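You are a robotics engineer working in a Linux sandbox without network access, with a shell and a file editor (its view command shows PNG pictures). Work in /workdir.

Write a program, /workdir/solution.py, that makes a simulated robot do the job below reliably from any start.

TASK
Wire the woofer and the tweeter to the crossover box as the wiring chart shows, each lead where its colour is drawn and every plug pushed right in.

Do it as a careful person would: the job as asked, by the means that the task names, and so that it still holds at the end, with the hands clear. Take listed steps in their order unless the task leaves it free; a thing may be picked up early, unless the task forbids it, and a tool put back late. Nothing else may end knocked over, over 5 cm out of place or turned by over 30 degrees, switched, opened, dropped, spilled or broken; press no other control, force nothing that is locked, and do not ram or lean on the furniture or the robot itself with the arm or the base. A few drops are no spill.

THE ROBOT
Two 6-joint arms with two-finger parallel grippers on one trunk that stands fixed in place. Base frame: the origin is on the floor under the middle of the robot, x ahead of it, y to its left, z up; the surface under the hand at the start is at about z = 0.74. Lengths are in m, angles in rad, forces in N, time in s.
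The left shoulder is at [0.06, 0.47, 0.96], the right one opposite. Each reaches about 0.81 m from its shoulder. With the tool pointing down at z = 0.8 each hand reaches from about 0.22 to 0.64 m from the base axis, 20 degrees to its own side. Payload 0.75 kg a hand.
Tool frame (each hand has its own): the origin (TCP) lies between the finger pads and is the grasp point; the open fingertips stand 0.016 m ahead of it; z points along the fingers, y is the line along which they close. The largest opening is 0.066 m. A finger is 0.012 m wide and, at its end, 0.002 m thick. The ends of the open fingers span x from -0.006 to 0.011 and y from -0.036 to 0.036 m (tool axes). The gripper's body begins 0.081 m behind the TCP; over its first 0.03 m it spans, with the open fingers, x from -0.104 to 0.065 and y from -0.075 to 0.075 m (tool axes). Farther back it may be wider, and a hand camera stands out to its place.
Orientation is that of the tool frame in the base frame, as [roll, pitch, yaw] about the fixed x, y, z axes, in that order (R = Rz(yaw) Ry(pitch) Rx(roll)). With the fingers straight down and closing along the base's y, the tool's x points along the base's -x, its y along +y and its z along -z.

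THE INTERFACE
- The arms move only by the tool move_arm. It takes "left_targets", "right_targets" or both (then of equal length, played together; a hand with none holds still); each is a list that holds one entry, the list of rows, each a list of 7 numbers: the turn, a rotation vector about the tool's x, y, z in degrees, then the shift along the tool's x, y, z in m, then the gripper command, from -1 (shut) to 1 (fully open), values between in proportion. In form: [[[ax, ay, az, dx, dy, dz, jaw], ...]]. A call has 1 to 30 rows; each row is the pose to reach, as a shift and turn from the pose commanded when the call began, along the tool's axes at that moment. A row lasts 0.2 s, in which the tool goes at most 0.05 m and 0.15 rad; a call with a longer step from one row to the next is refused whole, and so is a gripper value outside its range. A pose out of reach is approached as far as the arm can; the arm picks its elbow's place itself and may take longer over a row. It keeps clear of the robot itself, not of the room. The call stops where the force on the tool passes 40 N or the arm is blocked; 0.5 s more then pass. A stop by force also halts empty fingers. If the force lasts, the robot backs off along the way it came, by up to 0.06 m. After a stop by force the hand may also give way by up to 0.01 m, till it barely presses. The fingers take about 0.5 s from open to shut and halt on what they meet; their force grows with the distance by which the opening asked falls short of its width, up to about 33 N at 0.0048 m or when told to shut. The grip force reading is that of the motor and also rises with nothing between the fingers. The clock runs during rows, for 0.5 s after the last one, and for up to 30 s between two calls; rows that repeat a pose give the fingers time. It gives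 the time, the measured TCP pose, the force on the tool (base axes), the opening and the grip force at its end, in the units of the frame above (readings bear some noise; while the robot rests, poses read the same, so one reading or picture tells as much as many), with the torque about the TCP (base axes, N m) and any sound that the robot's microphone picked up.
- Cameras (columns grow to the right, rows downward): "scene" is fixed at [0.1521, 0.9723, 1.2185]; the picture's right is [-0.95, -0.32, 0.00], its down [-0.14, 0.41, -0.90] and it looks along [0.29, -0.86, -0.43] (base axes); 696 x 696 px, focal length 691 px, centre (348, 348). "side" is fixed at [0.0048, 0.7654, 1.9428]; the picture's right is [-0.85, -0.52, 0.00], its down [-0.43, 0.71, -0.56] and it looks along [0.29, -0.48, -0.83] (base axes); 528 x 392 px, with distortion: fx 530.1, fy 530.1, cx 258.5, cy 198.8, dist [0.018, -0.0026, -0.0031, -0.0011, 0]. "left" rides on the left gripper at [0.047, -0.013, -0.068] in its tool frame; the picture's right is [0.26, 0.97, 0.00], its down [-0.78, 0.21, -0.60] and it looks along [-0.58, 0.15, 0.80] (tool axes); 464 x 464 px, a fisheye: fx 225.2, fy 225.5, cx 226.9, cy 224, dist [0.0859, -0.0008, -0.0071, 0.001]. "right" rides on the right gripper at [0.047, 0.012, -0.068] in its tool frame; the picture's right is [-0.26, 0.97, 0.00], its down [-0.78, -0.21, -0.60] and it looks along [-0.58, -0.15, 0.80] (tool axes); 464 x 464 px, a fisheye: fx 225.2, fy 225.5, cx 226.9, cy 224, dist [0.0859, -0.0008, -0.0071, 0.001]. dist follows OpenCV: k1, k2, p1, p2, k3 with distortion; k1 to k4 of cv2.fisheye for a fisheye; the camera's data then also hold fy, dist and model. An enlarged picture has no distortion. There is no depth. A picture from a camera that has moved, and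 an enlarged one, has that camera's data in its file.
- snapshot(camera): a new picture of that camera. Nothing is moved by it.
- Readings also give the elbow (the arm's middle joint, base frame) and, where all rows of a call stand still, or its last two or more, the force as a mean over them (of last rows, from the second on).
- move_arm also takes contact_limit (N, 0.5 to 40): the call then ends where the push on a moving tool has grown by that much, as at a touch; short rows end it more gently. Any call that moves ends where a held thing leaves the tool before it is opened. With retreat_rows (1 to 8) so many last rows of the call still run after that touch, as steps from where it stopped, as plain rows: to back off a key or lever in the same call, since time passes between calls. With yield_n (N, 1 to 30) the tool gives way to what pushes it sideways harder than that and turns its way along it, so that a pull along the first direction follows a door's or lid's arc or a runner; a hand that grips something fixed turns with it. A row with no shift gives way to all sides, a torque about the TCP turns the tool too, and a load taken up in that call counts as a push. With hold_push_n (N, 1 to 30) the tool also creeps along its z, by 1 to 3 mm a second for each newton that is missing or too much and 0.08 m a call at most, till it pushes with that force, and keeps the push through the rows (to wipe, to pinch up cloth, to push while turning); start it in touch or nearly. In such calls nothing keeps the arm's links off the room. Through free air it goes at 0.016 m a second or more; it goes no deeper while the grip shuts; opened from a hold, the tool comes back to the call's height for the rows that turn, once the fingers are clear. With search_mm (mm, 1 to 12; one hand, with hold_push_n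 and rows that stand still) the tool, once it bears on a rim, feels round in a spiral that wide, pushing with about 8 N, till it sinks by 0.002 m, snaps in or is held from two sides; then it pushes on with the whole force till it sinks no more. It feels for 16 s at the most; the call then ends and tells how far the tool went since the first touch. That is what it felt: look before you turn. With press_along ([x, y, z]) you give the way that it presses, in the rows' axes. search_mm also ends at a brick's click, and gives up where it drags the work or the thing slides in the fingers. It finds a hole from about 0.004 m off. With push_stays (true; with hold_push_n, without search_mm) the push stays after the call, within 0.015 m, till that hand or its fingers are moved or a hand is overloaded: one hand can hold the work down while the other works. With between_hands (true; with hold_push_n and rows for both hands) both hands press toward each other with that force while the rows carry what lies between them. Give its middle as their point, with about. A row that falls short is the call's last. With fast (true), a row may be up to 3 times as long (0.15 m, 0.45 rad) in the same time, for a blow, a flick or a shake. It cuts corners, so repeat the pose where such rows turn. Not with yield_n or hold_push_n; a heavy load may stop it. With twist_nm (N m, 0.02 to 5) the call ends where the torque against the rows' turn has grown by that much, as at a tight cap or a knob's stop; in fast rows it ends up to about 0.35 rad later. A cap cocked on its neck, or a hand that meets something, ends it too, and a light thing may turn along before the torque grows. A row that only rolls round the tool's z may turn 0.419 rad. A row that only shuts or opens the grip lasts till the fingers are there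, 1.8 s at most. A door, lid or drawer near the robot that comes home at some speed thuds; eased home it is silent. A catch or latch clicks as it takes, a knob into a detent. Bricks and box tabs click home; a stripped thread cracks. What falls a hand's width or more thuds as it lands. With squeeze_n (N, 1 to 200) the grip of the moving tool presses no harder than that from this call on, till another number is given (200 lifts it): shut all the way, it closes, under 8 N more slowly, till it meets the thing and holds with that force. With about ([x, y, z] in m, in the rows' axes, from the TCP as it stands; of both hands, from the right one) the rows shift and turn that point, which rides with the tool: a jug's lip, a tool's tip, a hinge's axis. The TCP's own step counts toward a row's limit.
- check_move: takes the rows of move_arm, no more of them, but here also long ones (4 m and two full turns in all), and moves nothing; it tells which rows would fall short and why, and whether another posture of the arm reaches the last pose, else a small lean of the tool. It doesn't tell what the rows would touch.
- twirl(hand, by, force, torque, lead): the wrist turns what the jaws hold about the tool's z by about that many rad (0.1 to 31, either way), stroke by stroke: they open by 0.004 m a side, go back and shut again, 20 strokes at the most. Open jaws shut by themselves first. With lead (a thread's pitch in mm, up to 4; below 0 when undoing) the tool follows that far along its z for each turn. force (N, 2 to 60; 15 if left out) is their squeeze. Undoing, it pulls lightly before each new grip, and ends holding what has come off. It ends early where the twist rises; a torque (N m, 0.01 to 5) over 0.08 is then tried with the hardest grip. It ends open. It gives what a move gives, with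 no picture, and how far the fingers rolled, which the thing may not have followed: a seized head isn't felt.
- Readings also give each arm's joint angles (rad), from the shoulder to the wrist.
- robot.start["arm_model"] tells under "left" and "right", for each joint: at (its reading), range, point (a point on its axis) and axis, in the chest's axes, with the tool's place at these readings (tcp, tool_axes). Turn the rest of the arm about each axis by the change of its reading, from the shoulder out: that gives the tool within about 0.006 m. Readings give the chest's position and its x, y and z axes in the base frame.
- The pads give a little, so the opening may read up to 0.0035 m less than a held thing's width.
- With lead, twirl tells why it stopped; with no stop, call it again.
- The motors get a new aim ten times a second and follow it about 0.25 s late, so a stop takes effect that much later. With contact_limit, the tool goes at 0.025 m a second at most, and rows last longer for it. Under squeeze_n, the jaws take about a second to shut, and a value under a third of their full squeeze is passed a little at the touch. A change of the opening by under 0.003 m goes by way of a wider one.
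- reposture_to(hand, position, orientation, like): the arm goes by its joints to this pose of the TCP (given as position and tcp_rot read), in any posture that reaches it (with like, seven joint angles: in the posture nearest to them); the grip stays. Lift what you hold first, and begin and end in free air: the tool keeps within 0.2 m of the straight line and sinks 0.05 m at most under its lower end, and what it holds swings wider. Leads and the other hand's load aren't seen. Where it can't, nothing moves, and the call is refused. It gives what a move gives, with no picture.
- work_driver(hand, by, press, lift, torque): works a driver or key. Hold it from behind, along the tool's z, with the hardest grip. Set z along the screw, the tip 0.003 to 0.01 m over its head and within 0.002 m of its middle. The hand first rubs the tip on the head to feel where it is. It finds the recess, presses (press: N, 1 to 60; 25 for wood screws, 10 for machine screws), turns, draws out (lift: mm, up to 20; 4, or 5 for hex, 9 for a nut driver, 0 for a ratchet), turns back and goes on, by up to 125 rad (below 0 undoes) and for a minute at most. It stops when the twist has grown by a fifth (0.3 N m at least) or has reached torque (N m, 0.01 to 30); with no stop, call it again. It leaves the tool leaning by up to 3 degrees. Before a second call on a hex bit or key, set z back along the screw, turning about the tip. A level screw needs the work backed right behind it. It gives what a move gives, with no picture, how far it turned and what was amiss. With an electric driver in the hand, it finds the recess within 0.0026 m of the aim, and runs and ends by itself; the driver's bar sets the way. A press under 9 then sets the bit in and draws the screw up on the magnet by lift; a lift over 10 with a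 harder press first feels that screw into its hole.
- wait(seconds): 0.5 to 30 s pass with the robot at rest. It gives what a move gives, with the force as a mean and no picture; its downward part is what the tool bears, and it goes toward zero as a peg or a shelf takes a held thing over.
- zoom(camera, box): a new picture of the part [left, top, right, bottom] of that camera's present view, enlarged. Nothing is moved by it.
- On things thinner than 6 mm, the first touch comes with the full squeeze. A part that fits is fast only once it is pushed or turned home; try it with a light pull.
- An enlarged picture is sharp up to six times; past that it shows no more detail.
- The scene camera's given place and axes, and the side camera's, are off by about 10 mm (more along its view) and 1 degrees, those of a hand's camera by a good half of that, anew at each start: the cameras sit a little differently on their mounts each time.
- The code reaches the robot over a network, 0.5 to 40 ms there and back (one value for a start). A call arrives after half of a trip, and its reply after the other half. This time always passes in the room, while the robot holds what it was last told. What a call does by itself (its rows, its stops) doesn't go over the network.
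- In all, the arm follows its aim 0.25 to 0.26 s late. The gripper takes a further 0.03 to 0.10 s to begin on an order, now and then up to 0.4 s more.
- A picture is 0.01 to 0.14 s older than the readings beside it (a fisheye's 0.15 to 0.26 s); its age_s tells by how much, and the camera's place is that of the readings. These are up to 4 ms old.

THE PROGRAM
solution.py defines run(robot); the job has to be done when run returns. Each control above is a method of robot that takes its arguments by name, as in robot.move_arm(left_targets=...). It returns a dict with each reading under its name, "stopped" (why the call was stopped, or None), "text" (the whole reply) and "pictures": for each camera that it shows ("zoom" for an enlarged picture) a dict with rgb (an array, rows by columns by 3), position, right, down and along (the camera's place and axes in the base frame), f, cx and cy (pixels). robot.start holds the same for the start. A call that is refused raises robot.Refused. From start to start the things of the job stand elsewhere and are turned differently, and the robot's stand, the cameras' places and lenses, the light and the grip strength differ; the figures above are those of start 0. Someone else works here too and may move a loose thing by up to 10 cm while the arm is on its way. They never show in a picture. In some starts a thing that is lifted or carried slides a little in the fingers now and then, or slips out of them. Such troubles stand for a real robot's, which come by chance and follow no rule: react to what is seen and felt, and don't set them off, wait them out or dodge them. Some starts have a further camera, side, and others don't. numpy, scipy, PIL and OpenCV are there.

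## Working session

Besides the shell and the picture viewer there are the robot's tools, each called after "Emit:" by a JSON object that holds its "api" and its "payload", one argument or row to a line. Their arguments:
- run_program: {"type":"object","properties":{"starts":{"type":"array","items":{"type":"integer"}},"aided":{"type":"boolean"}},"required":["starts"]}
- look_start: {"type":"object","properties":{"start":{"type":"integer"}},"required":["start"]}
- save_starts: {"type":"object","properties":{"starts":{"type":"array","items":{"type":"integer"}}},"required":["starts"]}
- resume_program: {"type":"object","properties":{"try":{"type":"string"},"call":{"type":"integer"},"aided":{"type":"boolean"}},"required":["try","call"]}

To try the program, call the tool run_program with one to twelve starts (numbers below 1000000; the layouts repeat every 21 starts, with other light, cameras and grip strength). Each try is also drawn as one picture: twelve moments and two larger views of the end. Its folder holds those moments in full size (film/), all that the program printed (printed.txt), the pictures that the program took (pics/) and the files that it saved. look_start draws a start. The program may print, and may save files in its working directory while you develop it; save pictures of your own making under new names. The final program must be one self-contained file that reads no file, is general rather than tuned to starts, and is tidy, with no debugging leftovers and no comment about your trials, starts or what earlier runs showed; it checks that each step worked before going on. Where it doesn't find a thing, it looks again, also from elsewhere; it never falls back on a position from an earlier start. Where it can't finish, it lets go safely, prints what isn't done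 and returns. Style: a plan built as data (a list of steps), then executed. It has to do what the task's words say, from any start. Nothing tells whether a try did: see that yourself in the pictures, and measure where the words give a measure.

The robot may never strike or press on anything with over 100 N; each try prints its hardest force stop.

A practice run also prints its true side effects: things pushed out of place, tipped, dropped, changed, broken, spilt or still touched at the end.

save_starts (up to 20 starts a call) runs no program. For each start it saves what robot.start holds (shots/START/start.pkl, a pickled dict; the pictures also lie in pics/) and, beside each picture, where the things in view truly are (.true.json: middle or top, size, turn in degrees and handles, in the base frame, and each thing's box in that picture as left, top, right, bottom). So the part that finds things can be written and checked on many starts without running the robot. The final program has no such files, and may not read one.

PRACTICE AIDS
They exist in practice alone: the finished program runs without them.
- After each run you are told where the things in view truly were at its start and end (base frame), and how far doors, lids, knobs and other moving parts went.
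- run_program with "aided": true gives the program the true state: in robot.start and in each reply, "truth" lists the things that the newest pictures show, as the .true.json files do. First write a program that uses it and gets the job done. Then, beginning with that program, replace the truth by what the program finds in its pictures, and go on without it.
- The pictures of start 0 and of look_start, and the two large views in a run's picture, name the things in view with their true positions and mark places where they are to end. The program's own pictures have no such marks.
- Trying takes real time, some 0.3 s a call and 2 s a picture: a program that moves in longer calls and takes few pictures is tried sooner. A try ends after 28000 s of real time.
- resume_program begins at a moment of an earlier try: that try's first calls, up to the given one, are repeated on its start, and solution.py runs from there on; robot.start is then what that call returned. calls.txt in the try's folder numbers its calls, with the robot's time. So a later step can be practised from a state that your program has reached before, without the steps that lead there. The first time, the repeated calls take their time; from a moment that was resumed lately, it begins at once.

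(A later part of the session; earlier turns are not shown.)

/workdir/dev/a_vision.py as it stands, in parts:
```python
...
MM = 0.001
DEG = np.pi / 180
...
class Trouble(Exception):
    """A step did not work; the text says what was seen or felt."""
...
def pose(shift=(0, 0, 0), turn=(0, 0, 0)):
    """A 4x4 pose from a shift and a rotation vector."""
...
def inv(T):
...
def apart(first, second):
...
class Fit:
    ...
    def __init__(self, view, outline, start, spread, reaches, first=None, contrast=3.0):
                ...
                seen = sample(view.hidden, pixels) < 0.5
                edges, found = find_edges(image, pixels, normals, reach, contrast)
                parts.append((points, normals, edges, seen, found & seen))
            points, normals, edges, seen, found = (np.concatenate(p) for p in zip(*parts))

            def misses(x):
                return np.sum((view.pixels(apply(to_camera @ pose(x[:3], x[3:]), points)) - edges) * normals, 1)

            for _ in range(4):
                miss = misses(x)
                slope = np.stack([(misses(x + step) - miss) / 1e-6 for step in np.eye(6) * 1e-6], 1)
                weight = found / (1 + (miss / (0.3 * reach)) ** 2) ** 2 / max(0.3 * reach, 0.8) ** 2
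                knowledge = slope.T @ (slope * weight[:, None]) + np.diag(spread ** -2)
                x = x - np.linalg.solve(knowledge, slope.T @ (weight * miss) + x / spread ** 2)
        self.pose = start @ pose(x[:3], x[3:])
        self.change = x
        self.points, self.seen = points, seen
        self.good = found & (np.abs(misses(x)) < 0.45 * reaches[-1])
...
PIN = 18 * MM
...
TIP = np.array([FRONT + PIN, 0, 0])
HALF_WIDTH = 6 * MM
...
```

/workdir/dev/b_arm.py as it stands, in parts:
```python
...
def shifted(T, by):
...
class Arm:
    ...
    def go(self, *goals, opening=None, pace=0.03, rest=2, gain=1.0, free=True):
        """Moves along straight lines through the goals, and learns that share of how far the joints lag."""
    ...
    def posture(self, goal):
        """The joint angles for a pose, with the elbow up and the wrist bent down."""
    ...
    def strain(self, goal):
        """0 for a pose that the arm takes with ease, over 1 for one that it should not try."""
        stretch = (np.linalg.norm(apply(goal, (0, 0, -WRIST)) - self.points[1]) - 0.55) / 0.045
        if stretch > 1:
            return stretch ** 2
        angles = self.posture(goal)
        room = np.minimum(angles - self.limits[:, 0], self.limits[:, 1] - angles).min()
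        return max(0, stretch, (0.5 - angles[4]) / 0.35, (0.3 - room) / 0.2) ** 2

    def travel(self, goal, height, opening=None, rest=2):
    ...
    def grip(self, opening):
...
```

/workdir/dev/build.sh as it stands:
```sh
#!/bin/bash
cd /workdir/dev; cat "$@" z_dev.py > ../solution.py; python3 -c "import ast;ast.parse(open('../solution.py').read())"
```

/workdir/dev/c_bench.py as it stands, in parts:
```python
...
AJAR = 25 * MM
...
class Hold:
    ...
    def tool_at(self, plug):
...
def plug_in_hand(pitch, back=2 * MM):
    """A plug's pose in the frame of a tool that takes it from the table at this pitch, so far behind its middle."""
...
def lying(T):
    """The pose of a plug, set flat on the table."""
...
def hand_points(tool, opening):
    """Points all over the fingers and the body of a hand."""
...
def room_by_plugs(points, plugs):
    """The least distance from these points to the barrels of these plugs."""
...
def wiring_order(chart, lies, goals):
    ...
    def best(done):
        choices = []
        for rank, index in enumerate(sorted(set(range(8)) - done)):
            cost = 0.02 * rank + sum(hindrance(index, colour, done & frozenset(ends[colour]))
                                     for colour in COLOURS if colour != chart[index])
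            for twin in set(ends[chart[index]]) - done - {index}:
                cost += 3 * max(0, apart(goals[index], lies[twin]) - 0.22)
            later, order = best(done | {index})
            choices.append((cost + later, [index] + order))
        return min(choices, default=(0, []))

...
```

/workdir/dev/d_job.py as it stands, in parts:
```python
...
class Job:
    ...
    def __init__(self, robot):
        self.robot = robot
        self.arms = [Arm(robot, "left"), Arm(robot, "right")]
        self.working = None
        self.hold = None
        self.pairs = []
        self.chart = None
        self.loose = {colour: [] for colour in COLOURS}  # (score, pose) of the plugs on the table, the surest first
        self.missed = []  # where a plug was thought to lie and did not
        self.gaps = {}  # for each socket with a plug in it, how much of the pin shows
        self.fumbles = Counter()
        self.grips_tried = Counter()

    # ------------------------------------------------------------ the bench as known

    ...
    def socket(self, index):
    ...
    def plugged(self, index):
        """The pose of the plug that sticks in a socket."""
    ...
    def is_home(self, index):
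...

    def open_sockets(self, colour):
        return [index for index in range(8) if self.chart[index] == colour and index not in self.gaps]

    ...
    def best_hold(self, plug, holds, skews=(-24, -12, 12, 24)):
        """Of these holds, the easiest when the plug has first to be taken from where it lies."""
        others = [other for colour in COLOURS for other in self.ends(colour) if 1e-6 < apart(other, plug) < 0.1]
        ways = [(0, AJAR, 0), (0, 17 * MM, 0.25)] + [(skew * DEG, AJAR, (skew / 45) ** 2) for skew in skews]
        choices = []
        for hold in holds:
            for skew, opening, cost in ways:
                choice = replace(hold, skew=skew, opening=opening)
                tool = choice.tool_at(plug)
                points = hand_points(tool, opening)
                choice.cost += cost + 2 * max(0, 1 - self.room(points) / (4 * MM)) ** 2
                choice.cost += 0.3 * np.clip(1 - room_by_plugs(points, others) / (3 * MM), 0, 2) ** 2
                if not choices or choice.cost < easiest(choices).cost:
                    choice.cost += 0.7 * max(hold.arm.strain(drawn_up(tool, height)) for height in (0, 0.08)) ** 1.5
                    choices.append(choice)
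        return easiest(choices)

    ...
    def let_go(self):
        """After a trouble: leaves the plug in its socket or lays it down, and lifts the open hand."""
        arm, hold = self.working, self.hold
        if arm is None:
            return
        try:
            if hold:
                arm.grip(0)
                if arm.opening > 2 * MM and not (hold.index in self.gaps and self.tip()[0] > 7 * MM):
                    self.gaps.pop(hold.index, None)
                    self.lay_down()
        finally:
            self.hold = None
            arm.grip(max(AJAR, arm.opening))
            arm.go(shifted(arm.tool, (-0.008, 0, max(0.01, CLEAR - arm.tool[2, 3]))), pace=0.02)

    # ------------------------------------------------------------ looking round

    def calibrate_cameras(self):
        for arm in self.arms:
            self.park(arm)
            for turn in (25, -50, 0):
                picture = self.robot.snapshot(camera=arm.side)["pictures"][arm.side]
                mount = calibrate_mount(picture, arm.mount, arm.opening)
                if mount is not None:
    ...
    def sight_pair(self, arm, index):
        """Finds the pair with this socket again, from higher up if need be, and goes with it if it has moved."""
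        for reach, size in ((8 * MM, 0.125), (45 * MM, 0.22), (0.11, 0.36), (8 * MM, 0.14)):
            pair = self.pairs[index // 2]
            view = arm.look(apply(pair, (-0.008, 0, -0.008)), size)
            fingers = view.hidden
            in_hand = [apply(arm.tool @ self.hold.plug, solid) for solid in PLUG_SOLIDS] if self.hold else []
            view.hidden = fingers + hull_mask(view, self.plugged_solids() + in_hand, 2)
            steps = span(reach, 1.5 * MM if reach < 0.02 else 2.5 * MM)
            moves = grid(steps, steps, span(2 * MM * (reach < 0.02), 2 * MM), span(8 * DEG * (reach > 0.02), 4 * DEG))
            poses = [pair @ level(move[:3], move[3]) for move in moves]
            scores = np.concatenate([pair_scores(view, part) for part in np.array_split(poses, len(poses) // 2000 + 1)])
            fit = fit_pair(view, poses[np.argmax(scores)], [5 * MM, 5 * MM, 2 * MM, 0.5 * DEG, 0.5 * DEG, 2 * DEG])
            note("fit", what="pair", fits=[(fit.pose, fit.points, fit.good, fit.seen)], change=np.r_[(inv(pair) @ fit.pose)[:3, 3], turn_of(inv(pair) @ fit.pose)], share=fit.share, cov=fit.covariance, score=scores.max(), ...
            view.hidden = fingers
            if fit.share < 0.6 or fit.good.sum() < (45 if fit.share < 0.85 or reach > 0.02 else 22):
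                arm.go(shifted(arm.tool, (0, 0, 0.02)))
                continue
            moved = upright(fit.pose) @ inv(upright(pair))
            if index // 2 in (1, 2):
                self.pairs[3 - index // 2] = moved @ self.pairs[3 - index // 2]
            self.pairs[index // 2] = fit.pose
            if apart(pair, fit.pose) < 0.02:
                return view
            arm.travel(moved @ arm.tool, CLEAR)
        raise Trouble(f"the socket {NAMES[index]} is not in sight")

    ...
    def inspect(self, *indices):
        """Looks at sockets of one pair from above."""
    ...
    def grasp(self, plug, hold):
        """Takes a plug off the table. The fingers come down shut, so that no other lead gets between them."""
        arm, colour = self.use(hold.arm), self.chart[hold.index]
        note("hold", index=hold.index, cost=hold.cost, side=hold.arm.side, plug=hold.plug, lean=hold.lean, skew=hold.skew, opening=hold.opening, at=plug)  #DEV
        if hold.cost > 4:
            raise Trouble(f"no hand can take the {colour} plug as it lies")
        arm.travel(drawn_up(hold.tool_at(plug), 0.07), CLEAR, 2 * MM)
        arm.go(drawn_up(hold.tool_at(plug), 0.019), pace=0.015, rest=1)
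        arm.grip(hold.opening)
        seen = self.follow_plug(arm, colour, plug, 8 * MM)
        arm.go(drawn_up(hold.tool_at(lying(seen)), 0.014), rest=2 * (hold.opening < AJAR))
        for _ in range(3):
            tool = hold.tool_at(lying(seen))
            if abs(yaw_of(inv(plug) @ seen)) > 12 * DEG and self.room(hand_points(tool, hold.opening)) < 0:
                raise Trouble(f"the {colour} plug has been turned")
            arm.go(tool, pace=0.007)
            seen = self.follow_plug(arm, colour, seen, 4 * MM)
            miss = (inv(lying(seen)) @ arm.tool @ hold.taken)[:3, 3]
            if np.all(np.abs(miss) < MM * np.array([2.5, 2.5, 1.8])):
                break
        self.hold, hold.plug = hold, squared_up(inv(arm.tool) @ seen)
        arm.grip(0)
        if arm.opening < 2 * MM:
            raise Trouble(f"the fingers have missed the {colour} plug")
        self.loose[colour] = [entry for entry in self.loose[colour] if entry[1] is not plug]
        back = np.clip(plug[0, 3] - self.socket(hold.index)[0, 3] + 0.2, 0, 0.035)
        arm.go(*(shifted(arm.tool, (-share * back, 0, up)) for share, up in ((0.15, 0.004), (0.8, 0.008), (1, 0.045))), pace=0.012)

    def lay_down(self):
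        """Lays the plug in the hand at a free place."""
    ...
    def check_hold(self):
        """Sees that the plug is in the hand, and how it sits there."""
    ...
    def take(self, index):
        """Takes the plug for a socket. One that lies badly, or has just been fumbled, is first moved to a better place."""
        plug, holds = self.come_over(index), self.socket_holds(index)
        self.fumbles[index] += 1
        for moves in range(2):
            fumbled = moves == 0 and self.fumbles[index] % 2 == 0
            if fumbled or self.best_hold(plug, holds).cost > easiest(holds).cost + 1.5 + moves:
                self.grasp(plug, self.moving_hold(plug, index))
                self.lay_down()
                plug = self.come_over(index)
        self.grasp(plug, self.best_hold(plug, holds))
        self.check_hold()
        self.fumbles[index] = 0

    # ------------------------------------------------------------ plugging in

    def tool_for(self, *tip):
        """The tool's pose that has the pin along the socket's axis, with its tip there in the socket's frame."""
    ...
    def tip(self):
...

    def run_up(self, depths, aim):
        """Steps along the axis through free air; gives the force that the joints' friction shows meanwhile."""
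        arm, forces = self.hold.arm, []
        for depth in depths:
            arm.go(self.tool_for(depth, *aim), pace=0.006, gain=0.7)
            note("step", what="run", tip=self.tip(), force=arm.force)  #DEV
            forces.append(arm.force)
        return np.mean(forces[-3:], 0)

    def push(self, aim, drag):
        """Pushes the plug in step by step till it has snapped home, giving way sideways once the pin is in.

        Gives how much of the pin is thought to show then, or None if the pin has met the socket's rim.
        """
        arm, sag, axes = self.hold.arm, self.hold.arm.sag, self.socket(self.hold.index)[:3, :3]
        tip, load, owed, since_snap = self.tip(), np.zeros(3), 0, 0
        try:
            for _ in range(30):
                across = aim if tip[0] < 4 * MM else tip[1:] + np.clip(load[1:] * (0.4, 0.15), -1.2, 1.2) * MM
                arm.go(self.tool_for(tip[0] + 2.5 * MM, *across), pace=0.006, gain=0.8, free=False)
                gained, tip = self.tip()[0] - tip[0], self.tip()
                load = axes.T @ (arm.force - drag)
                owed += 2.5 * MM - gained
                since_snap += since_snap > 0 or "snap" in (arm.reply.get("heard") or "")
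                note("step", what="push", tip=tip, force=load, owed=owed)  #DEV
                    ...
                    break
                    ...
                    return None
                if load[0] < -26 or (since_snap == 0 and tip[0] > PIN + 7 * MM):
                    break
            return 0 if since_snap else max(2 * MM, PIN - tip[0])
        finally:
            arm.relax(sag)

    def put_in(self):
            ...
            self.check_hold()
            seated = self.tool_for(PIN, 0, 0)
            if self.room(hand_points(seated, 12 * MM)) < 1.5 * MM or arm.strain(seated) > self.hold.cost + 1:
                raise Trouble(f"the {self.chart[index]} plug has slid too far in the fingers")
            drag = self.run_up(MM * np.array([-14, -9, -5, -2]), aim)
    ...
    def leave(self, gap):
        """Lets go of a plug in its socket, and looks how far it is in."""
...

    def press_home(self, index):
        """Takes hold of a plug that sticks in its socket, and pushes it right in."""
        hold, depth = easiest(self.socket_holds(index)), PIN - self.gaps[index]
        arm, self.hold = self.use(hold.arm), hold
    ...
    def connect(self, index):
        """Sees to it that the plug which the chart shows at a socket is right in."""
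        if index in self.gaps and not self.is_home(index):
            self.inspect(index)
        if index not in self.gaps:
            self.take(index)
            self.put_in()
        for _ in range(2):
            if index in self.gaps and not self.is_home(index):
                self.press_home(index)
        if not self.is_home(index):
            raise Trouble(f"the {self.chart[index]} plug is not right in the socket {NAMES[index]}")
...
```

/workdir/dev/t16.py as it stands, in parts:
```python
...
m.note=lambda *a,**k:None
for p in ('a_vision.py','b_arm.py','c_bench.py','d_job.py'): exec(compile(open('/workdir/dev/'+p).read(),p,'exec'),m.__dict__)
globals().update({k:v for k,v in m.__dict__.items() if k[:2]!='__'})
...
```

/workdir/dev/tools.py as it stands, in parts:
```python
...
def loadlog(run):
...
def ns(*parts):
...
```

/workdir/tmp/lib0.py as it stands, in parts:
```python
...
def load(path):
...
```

```bash
cd /workdir/dev; mkdir -p old/016; cp a_vision.py b_arm.py c_bench.py d_job.py old/016/; python3 t16.py > /workdir/tmp/t16_before.txt
python3 - <<'EOF'
import re
def sub(path, old, new):
    s=open(path).read(); assert s.count(old)==1,(path,old,s.count(old)); open(path,'w').write(s.replace(old,new))

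sub('b_arm.py','''        if stretch > 1:
            return stretch ** 2
        angles = self.posture(goal)
        room = np.minimum(angles - self.limits[:, 0], self.limits[:, 1] - angles).min()
        return max(0, stretch, (0.5 - angles[4]) / 0.35, (0.3 - room) / 0.2) ** 2
''','''        if stretch > 1.3:
            return (2 * stretch) ** 2
        angles = self.posture(goal) - self.offsets
        room = np.minimum(angles - self.limits[:, 0], self.limits[:, 1] - angles).min()
        return max(0, stretch, (0.5 - angles[4]) / 0.35, (0.3 - room) / 0.25, (0.13 - room) / 0.05) ** 2
''')

sub('c_bench.py','''                cost += 3 * max(0, apart(goals[index], lies[twin]) - 0.22)
''','''                uncrossed = (goals[index][1, 3] - lies[twin][1, 3]) * np.sign(twin - index)
                cost += 3 * max(0, apart(goals[index], lies[twin]) - 0.22) + 1.5 * np.clip(1 - uncrossed / 0.06, 0, 1.5)
''')

sub('d_job.py','''        ways = [(0, AJAR, 0)''','''        fixed = [self.plugged(index) @ pose((x, 0, 0)) for index in self.gaps for x in (4 * MM, -14 * MM)
                 if apart(self.plugged(index), plug) < 0.15]
        ways = [(0, AJAR, 0)''')
sub('d_job.py','''                choice.cost += cost + 2 * max(0, 1 - self.room(points) / (4 * MM)) ** 2
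''','''                choice.cost += cost + 2 * max(0, 1 - min(self.room(points), room_by_plugs(points, fixed)) / (4 * MM)) ** 2
''')
EOF
python3 t16.py > /workdir/tmp/t16_after.txt; cat /workdir/tmp/t16_before.txt; echo; cat /workdir/tmp/t16_after.txt
```

```text
0  0:l16/0/12(0.2/0.1) 1:l16/0/0(0.1/0.1) 3:l16/0/0(0.1/0.1) 2:l16/0/0(0.1/0.1) 4:l16/0/0(0.1/0.1) 6:r16/0/0(0.1/0.1) 7:r26/0/12(0.3/0.1) 5:l26/0/-24(0.6/0.2)
1  0:l16/0/0(0.1/0.1) 2:l16/0/0(0.1/0.1) 1:l16/0/0(0.1/0.1) 3:l16/10/0(0.2/0.2) 4:r16/0/0(0.1/0.1) 5:r16/0/-12(0.2/0.1) 6:r16/0/-12(0.4/0.1) 7:r16/0/0(0.1/0.1)
2  0:l16/0/0(0.1/0.1) 3:l16/0/0(0.1/0.1) 1:l16/0/0(0.1/0.1) 2:l16/0/0(0.1/0.1) 4:l21/10/0(0.2/0.2) 6:r21/10/0(0.3/0.3) 7:r26/0/24(0.7/0.2) 5:l37/10/-12(0.9/0.5)
3  0:l16/0/0(0.1/0.1) 2:l21/10/0(0.3/0.3) 3:r21/10/0(0.2/0.2) 1:l16/0/0(0.1/0.1) 4:r16/0/0(0.1/0.1) 5:r16/0/0(0.1/0.1) 6:r16/0/0(0.2/0.1) 7:r16/0/0(0.1/0.1)
4  0:l16/0/0(0.1/0.1) 3:l16/10/0(0.2/0.2) 1:l16/0/0(0.1/0.1) 2:l16/0/0(0.1/0.1) 4:r21/10/0(0.3/0.3) 6:r16/0/0(0.2/0.1) 5:r16/10/0(0.2/0.2) 7:r16/0/0(0.1/0.1)
5  0:l16/0/12(0.4/0.1) 1:l16/0/0(0.1/0.1) 3:l16/10/0(0.2/0.2) 2:l16/0/12(0.2/0.1) 4:r16/0/0(0.1/0.1) 5:r16/0/0(0.3/0.1) 6:r16/0/12(0.2/0.1) 7:r16/0/0(0.1/0.1)
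6  0:l16/0/0(0.1/0.1) 1:l16/0/0(0.1/0.1) 2:l16/0/0(0.1/0.1) 3:l16/0/0(0.1/0.1) 4:l21/10/0(0.2/0.2) 6:r21/10/0(0.2/0.2) 5:l37/10/-24(1.8/0.5) 7:r21/0/0(0.2/0.1)
7  0:l16/0/-12(0.3/0.1) 1:l16/0/0(0.1/0.1) 3:l16/0/0(0.1/0.1) 2:l16/0/-12(0.4/0.1) 4:l21/10/0(0.2/0.2) 5:r21/20/0(0.4/0.4) 7:r16/0/0(0.1/0.1) 6:r16/0/0(0.1/0.1)
8  0:l16/0/-12(0.4/0.1) 3:l16/0/0(0.1/0.1) 1:l16/0/0(0.1/0.1) 2:l26/0/-12(0.5/0.1) 4:l16/0/0(0.1/0.1) 6:r16/0/0(0.1/0.1) 5:l26/0/0(0.3/0.2) 7:r16/0/0(0.1/0.1)
9  0:l16/0/0(0.1/0.1) 2:l31/20/0(0.7/0.7) 3:r31/20/0(0.7/0.7) 1:l16/0/-12(0.2/0.1) 4:r21/10/0(0.2/0.2) 6:r16/0/0(0.1/0.1) 7:r16/0/0(0.1/0.1) 5:r16/0/0(0.1/0.1)
11  0:l16/0/0(0.1/0.1) 1:l16/0/0(0.1/0.1) 2:l16/0/0(0.2/0.1) 3:l16/10/0(0.2/0.2) 4:r16/20/0(0.3/0.3) 6:r16/0/-12(0.3/0.1) 7:r16/0/0(0.1/0.1) 5:r16/10/0(0.2/0.2)
12  0:l16/0/12(0.4/0.1) 1:l16/0/0(0.1/0.1) 3:l16/10/0(0.2/0.2) 2:l16/0/12(0.2/0.1) 4:r16/0/0(0.1/0.1) 6:r16/0/0(0.1/0.1) 7:r16/0/0(0.1/0.1) 5:r16/0/0(0.1/0.1)
13  0:l16/0/0(0.1/0.1) 1:l16/0/0(0.1/0.1) 2:l16/0/0(0.1/0.1) 3:l16/10/0(0.2/0.2) 6:r16/0/0(0.1/0.1) 4:r21/10/0(0.3/0.3) 7:r16/0/0(0.1/0.1) 5:r16/10/0(0.2/0.2)
14  1:l16/0/0(0.1/0.1) 0:l16/0/-12(0.4/0.1) 3:l16/10/0(0.2/0.2) 2:l16/0/12(0.3/0.1) 6:r16/10/0(0.2/0.2) 7:r16/0/0(0.1/0.1) 5:r31/28/0(1.1/1.0) 4:l21/20/0(0.5/0.5)
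15  0:l16/0/0(0.1/0.1) 1:l16/0/0(0.1/0.1) 2:l21/10/0(0.2/0.2) 3:r21/10/0(0.3/0.3) 4:r16/0/0(0.1/0.1) 6:r16/0/12(0.3/0.1) 5:r16/0/-12(0.3/0.1) 7:r16/0/0(0.1/0.1)
16  0:l16/0/0(0.1/0.1) 3:r21/10/0(0.3/0.3) 2:l21/10/0(0.3/0.3) 1:l16/0/0(0.1/0.1) 4:r16/0/0(0.1/0.1) 6:r16/0/12(0.3/0.1) 5:r16/0/-12(0.4/0.1) 7:r16/0/0(0.1/0.1)
17  0:l16/0/0(0.1/0.1) 3:l16/10/0(0.2/0.2) 2:l16/0/0(0.1/0.1) 1:l16/0/0(0.1/0.1) 4:r21/20/0(0.5/0.5) 6:r16/0/0(0.1/0.1) 5:r16/10/0(0.2/0.2) 7:r16/0/0(0.1/0.1)
18  0:l16/0/12(0.2/0.1) 1:l16/0/0(0.1/0.1) 2:l16/0/0(0.1/0.1) 3:l16/0/0(0.1/0.1) 4:l21/10/0(0.2/0.2) 6:r16/0/0(0.1/0.1) 5:r21/20/0(0.4/0.4) 7:r16/0/0(0.1/0.1)
19  0:l16/0/0(0.1/0.1) 3:l21/10/0(0.2/0.2) 2:l16/0/0(0.1/0.1) 1:l16/0/0(0.1/0.1) 4:r16/10/0(0.2/0.2) 6:r16/0/0(0.1/0.1) 5:r16/0/0(0.1/0.1) 7:r16/0/0(0.1/0.1)
20  0:l16/0/0(0.1/0.1) 1:l16/0/0(0.1/0.1) 3:l16/10/0(0.2/0.2) 2:l16/0/0(0.1/0.1) 4:r16/0/0(0.1/0.1) 6:r16/0/0(0.1/0.1) 7:r16/0/0(0.1/0.1) 5:r16/0/0(0.1/0.1)

0  1:l16/0/0(0.1/0.1) 3:l16/0/0(0.1/0.1) 2:l16/0/0(0.1/0.1) 0:l16/0/12(0.2/0.1) 4:l16/0/0(0.1/0.1) 7:r21/0/12(0.3/0.1) 5:l26/0/-12(0.5/0.2) 6:r16/0/0(0.1/0.1)
1  0:l16/0/0(0.1/0.1) 2:l16/0/0(0.1/0.1) 1:l16/0/0(0.1/0.1) 3:l16/10/0(0.2/0.2) 4:r16/0/0(0.1/0.1) 5:r16/0/-12(0.2/0.1) 6:r16/0/-12(0.4/0.1) 7:r16/0/0(0.1/0.1)
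2  1:l16/0/0(0.1/0.1) 2:l16/0/0(0.1/0.1) 0:l16/0/0(0.1/0.1) 3:l16/0/0(0.1/0.1) 4:l21/10/0(0.2/0.2) 7:r26/0/24(0.6/0.2) 5:l37/10/0(0.8/0.5) 6:r21/10/0(0.3/0.3)
3  0:l16/0/0(0.1/0.1) 2:l21/10/0(0.3/0.3) 1:l16/0/0(0.1/0.1) 3:r21/10/0(0.2/0.2) 4:r16/0/0(0.1/0.1) 5:r16/0/0(0.1/0.1) 6:r16/0/0(0.2/0.1) 7:r16/0/0(0.1/0.1)
4  0:l16/0/0(0.1/0.1) 1:l16/0/0(0.1/0.1) 3:l16/10/0(0.2/0.2) 2:l16/0/0(0.1/0.1) 4:r21/10/0(0.3/0.3) 5:r16/10/0(0.2/0.2) 6:r16/0/0(0.2/0.1) 7:r16/0/0(0.1/0.1)
5  1:l16/0/0(0.1/0.1) 3:l16/10/0(0.2/0.2) 2:l16/0/12(0.2/0.1) 0:l16/0/12(0.4/0.1) 4:r16/0/0(0.1/0.1) 5:r16/0/0(0.3/0.1) 6:r16/0/12(0.2/0.1) 7:r16/0/0(0.1/0.1)
6  0:l16/0/0(0.1/0.1) 1:l16/0/0(0.1/0.1) 2:l16/0/0(0.1/0.1) 3:l16/0/0(0.1/0.1) 4:l21/10/0(0.2/0.2) 5:l31/10/-24(14.1/0.5) 6:r21/10/0(0.2/0.2) 7:r16/0/0(0.2/0.1)
      move 5 by right (0.0) {(5, np.float64(0.002)): 1} [ 0.46 -0.09] 8 -> [ 0.47 -0.06] -20 then left 0.8  3.1s
7  1:l16/0/0(0.1/0.1) 3:l16/0/0(0.1/0.1) 2:l16/0/-12(0.4/0.1) 0:l16/0/-12(0.3/0.1) 5:r21/20/0(0.4/0.4) 7:r16/0/0(0.1/0.1) 4:l21/10/0(0.2/0.2) 6:r16/0/0(0.1/0.1)
8  0:l16/0/-12(0.4/0.1) 1:l16/0/0(0.1/0.1) 3:l16/0/0(0.1/0.1) 2:l26/0/-12(0.5/0.1) 4:l16/0/0(0.1/0.1) 5:l21/0/0(0.2/0.2) 7:r16/0/0(0.1/0.1) 6:r16/0/0(0.1/0.1)
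9  0:l16/0/0(0.1/0.1) 2:l26/20/0(0.7/0.7) 1:l16/0/0(0.2/0.1) 3:r26/20/0(0.6/0.6) 4:r21/10/0(0.2/0.2) 7:r16/0/0(0.1/0.1) 5:r31/0/12(0.4/0.1) 6:r16/0/0(0.1/0.1)
11  1:l16/0/0(0.1/0.1) 2:l16/0/0(0.2/0.1) 0:l16/0/0(0.1/0.1) 3:l16/10/0(0.2/0.2) 4:r26/10/0(0.3/0.3) 7:r16/0/0(0.1/0.1) 5:r16/10/0(0.2/0.2) 6:r16/0/-12(0.3/0.1)
12  1:l16/0/0(0.1/0.1) 3:l16/10/0(0.2/0.2) 2:l16/0/12(0.2/0.1) 0:l16/0/12(0.4/0.1) 4:r16/0/0(0.1/0.1) 6:r16/0/0(0.1/0.1) 7:r16/0/0(0.1/0.1) 5:r16/0/0(0.1/0.1)
13  0:l16/0/0(0.1/0.1) 1:l16/0/0(0.1/0.1) 2:l16/0/0(0.1/0.1) 3:l16/10/0(0.2/0.2) 6:r16/0/0(0.1/0.1) 4:r21/10/0(0.3/0.3) 7:r16/0/0(0.1/0.1) 5:r16/10/0(0.2/0.2)
14  1:l16/0/0(0.1/0.1) 0:l16/0/-12(0.4/0.1) 3:l16/10/0(0.2/0.2) 2:l16/0/12(0.3/0.1) 7:r16/0/0(0.1/0.1) 5:r31/28/0(1.0/1.0) 4:l21/20/0(0.5/0.5) 6:r16/10/0(0.2/0.2)
15  2:l21/10/0(0.2/0.2) 1:l16/0/0(0.1/0.1) 0:l16/0/0(0.1/0.1) 3:r21/10/0(0.3/0.3) 4:r16/0/0(0.1/0.1) 5:r16/0/-12(0.3/0.1) 6:r16/0/12(0.3/0.1) 7:r16/0/0(0.1/0.1)
16  0:l16/0/0(0.1/0.1) 3:r21/10/0(0.3/0.3) 2:l21/10/0(0.3/0.3) 1:l16/0/0(0.1/0.1) 4:r16/0/0(0.1/0.1) 5:r16/0/-12(0.4/0.1) 6:r16/0/12(0.3/0.1) 7:r16/0/0(0.1/0.1)
17  0:l16/0/0(0.1/0.1) 3:l16/10/0(0.2/0.2) 2:l16/0/0(0.1/0.1) 1:l16/0/0(0.1/0.1) 4:r21/20/0(0.4/0.4) 5:r16/10/0(0.2/0.2) 6:r16/0/0(0.1/0.1) 7:r16/0/0(0.1/0.1)
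18  1:l16/0/0(0.1/0.1) 2:l16/0/0(0.1/0.1) 0:l16/0/12(0.2/0.1) 3:l16/0/0(0.1/0.1) 4:l21/10/0(0.2/0.2) 5:r21/20/0(0.4/0.4) 6:r16/0/0(0.1/0.1) 7:r16/0/0(0.1/0.1)
19  3:l21/10/0(0.2/0.2) 2:l16/0/0(0.1/0.1) 0:l16/0/0(0.1/0.1) 1:l16/0/0(0.1/0.1) 4:r16/10/0(0.2/0.2) 5:r16/0/0(0.1/0.1) 6:r16/0/0(0.1/0.1) 7:r16/0/0(0.1/0.1)
20  0:l16/0/0(0.1/0.1) 1:l16/0/0(0.1/0.1) 3:l16/10/0(0.2/0.2) 2:l16/0/0(0.1/0.1) 4:r16/0/0(0.1/0.1) 6:r16/0/0(0.1/0.1) 7:r16/0/0(0.1/0.1) 5:r16/0/0(0.1/0.1)
```

```bash
cd /workdir/dev; for f in a_vision.py b_arm.py c_bench.py d_job.py; do diff old/016/$f $f; done
```

```text
162,164c162,164
<         if stretch > 1:
<             return stretch ** 2
<         angles = self.posture(goal)
---
>         if stretch > 1.3:
>             return (2 * stretch) ** 2
>         angles = self.posture(goal) - self.offsets
166c166
<         return max(0, stretch, (0.5 - angles[4]) / 0.35, (0.3 - room) / 0.2) ** 2
---
>         return max(0, stretch, (0.5 - angles[4]) / 0.35, (0.3 - room) / 0.25, (0.13 - room) / 0.05) ** 2
149c149,150
<                 cost += 3 * max(0, apart(goals[index], lies[twin]) - 0.22)
---
>                 uncrossed = (goals[index][1, 3] - lies[twin][1, 3]) * np.sign(twin - index)
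>                 cost += 3 * max(0, apart(goals[index], lies[twin]) - 0.22) + 1.5 * np.clip(1 - uncrossed / 0.06, 0, 1.5)
91a92,93
>         fixed = [self.plugged(index) @ pose((x, 0, 0)) for index in self.gaps for x in (4 * MM, -14 * MM)
>                  if apart(self.plugged(index), plug) < 0.15]
99c101
<                 choice.cost += cost + 2 * max(0, 1 - self.room(points) / (4 * MM)) ** 2
---
>                 choice.cost += cost + 2 * max(0, 1 - min(self.room(points), room_by_plugs(points, fixed)) / (4 * MM)) ** 2
```

```bash
cd /workdir/dev; python3 - <<'EOF'
def sub(path, old, new):
    s=open(path).read(); assert s.count(old)==1,(path,old,s.count(old)); open(path,'w').write(s.replace(old,new))
J='d_job.py'
sub(J,'''        self.grips_tried = Counter()
''','''        self.grips_tried = Counter()
        self.presses = Counter()
''')
sub(J,'''    def open_sockets(self, colour):''','''    def sticks_out(self, index):
        return index in self.gaps and not self.is_home(index)

    def open_sockets(self, colour):''')
sub(J,'''        """Finds the pair with this socket again, from higher up if need be, and goes with it if it has moved."""''',
'''        """Finds the pair with this socket again, from farther off if need be, and goes with it if it has moved."""''')
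sub(J,'''            if fit.share < 0.6 or fit.good.sum() < (45 if fit.share < 0.85 or reach > 0.02 else 22):
                arm.go(shifted(arm.tool, (0, 0, 0.02)))
                continue
''','''            plain = fit.share > 0.6 and fit.good.sum() >= (45 if fit.share < 0.85 or reach > 0.02 else 22)
            as_known = fit.share > 0.4 and fit.good.sum() >= 22 and scores.max() > 0.35 and apart(pair, fit.pose) < 2 * MM
            if not plain and not as_known:
                arm.go(shifted(arm.tool, (-0.015, 0, 0) if self.hold else (0, 0, 0.02)))
                continue
''')
sub(J,'''        for _ in range(3):
            tool = hold.tool_at(lying(seen))''','''        for _ in range(4):
            tool = hold.tool_at(lying(seen))''')
sub(J,'''                break
        self.hold, hold.plug = hold, squared_up''','''                break
        if np.abs(miss).max() > 5 * MM:
            raise Trouble(f"the fingers do not get round the {colour} plug")
        self.hold, hold.plug = hold, squared_up''')
sub(J,'''        back = np.clip(plug[0, 3] - self.socket(hold.index)[0, 3] + 0.2, 0, 0.035)
        arm.go(*(shifted(arm.tool, (-share * back, 0, up)) for share, up in ((0.15, 0.004), (0.8, 0.008), (1, 0.045))), pace=0.012)
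''','''        ahead = plug[:3, 0] if plug[0, 0] > 0.5 else np.eye(3)[0]
        back = -ahead * np.clip(plug[0, 3] - self.socket(hold.index)[0, 3] + 0.21, 0, 0.048)
        arm.go(*(shifted(arm.tool, share * back + (0, 0, up)) for share, up in ((0.12, 0.004), (0.85, 0.008), (1, 0.045))), pace=0.012)
''')
sub(J,'''        """Takes a plug off the table. The fingers come down shut, so that no other lead gets between them."""''',
'''        """Takes a plug off the table.

        The fingers come down shut, so that no other lead gets between them, and draw the plug back before
        they lift it, out from under any lead that lies across its pin.
        """''')
sub(J,'''        self.check_hold()
        self.fumbles[index] = 0
''','''        self.check_hold()
        if abs((inv(self.hold.taken) @ self.hold.plug)[0, 3]) > 7 * MM:
            raise Trouble(f"the fingers hold the {self.chart[index]} plug too near an end")
        self.fumbles[index] = 0
''')
sub(J,'''                if load[0] < -26 or (since_snap == 0 and tip[0] > PIN + 7 * MM):
                    break
''','''                if load[0] < -26 or (since_snap == 0 and tip[0] > PIN + 7 * MM) or self.finger_room(arm.tool) < 0:
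                    break
''')
sub(J,'''    def run_up(self, depths, aim):''','''    def finger_room(self, tool):
        return self.room(hand_points(tool, 2 * HALF_WIDTH))

    def run_up(self, depths, aim):''')
sub(J,'''            seated = self.tool_for(PIN, 0, 0)
            if self.room(hand_points(seated, 12 * MM)) < 1.5 * MM or arm.strain(seated) > self.hold.cost + 1:
''','''            half_in = self.tool_for(PIN / 2, 0, 0)
            if self.finger_room(half_in) < 2 * MM or arm.strain(half_in) > self.hold.cost + 1:
''')
sub(J,'''    def press_home(self, index):
        """Takes hold of a plug that sticks in its socket, and pushes it right in."""
''','''    def take_in_socket(self, index):
        """Takes hold of a plug that sticks in its socket; gives the force that the joints' friction shows."""
''')
sub(J,'''        arm.grip(0)
        gap = self.push((0, 0), drag)
        self.leave(self.gaps[index] if gap is None else gap)
''','''        arm.grip(0)
        return drag

    def press_home(self, index):
        self.presses[index] += 1
        gap = self.push((0, 0), self.take_in_socket(index))
        self.leave(self.gaps[index] if gap is None else gap)

    def pull_out(self, index):
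        """Draws a plug that will not go right in out again, and lays it down."""
        self.presses[index] = 0
        self.take_in_socket(index)
        self.hold.arm.go(self.tool_for(-0.02, 0, 0), pace=0.004)
        self.check_hold()
        del self.gaps[index]
        self.lay_down()
''')
sub(J,'''        if index in self.gaps and not self.is_home(index):
            self.inspect(index)
        if index not in self.gaps:
            self.take(index)
            self.put_in()
        for _ in range(2):
            if index in self.gaps and not self.is_home(index):
                self.press_home(index)
''','''        if self.sticks_out(index):
            self.inspect(index)
        if self.gaps.get(index, 0) > 2 * MM and self.presses[index] >= 2:
            self.pull_out(index)
        if index not in self.gaps:
            self.take(index)
            self.put_in()
        for _ in range(2):
            if self.sticks_out(index):
                self.press_home(index)
''')
EOF
./build.sh a_vision.py b_arm.py c_bench.py d_job.py
cat > t23.py <<'EOF'
from tools import *
g=ns('a_vision.py','b_arm.py','c_bench.py'); globals().update(g)
for pitch in (16,26,37):
    for lean in (0,20,28):
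        tool=pose((PIN-TIP[0],0,0),(lean*DEG,0,0))@inv(plug_in_hand(pitch*DEG))
        x,y,z=hand_points(tool,12*MM).T
        print(pitch,lean,(np.max([-x,np.abs(y)-0.08,z-0.05],0).min()*1000).round(1))
# largest tip depth in past pushes
import collections
D=[]
for run in sorted(glob.glob('/workdir/runs/016_*')):
    L=loadlog(os.path.basename(run)); last=None
    for e in L:
        if e['kind']=='step' and e['what']=='push': last=e['tip'][0]
        elif e['kind']=='fit' and e['what']=='gap' and last is not None: D.append((last*1000,-e['change'][0]*1000)); last=None
D=np.array(D); print(np.percentile(D[:,0],[0,10,50,90,100]), np.percentile(D[:,1],[0,10,50,90,95,100]))
EOF
python3 t23.py
```

```text
16 0 8.6
16 20 7.2
16 28 7.2
26 0 11.3
26 20 11.3
26 28 11.3
37 0 11.5
37 20 11.5
37 28 11.5
[16.66 17.43 18.47 26.28 31.32] [-0.14  0.    0.15  2.83  2.93 14.11]
```

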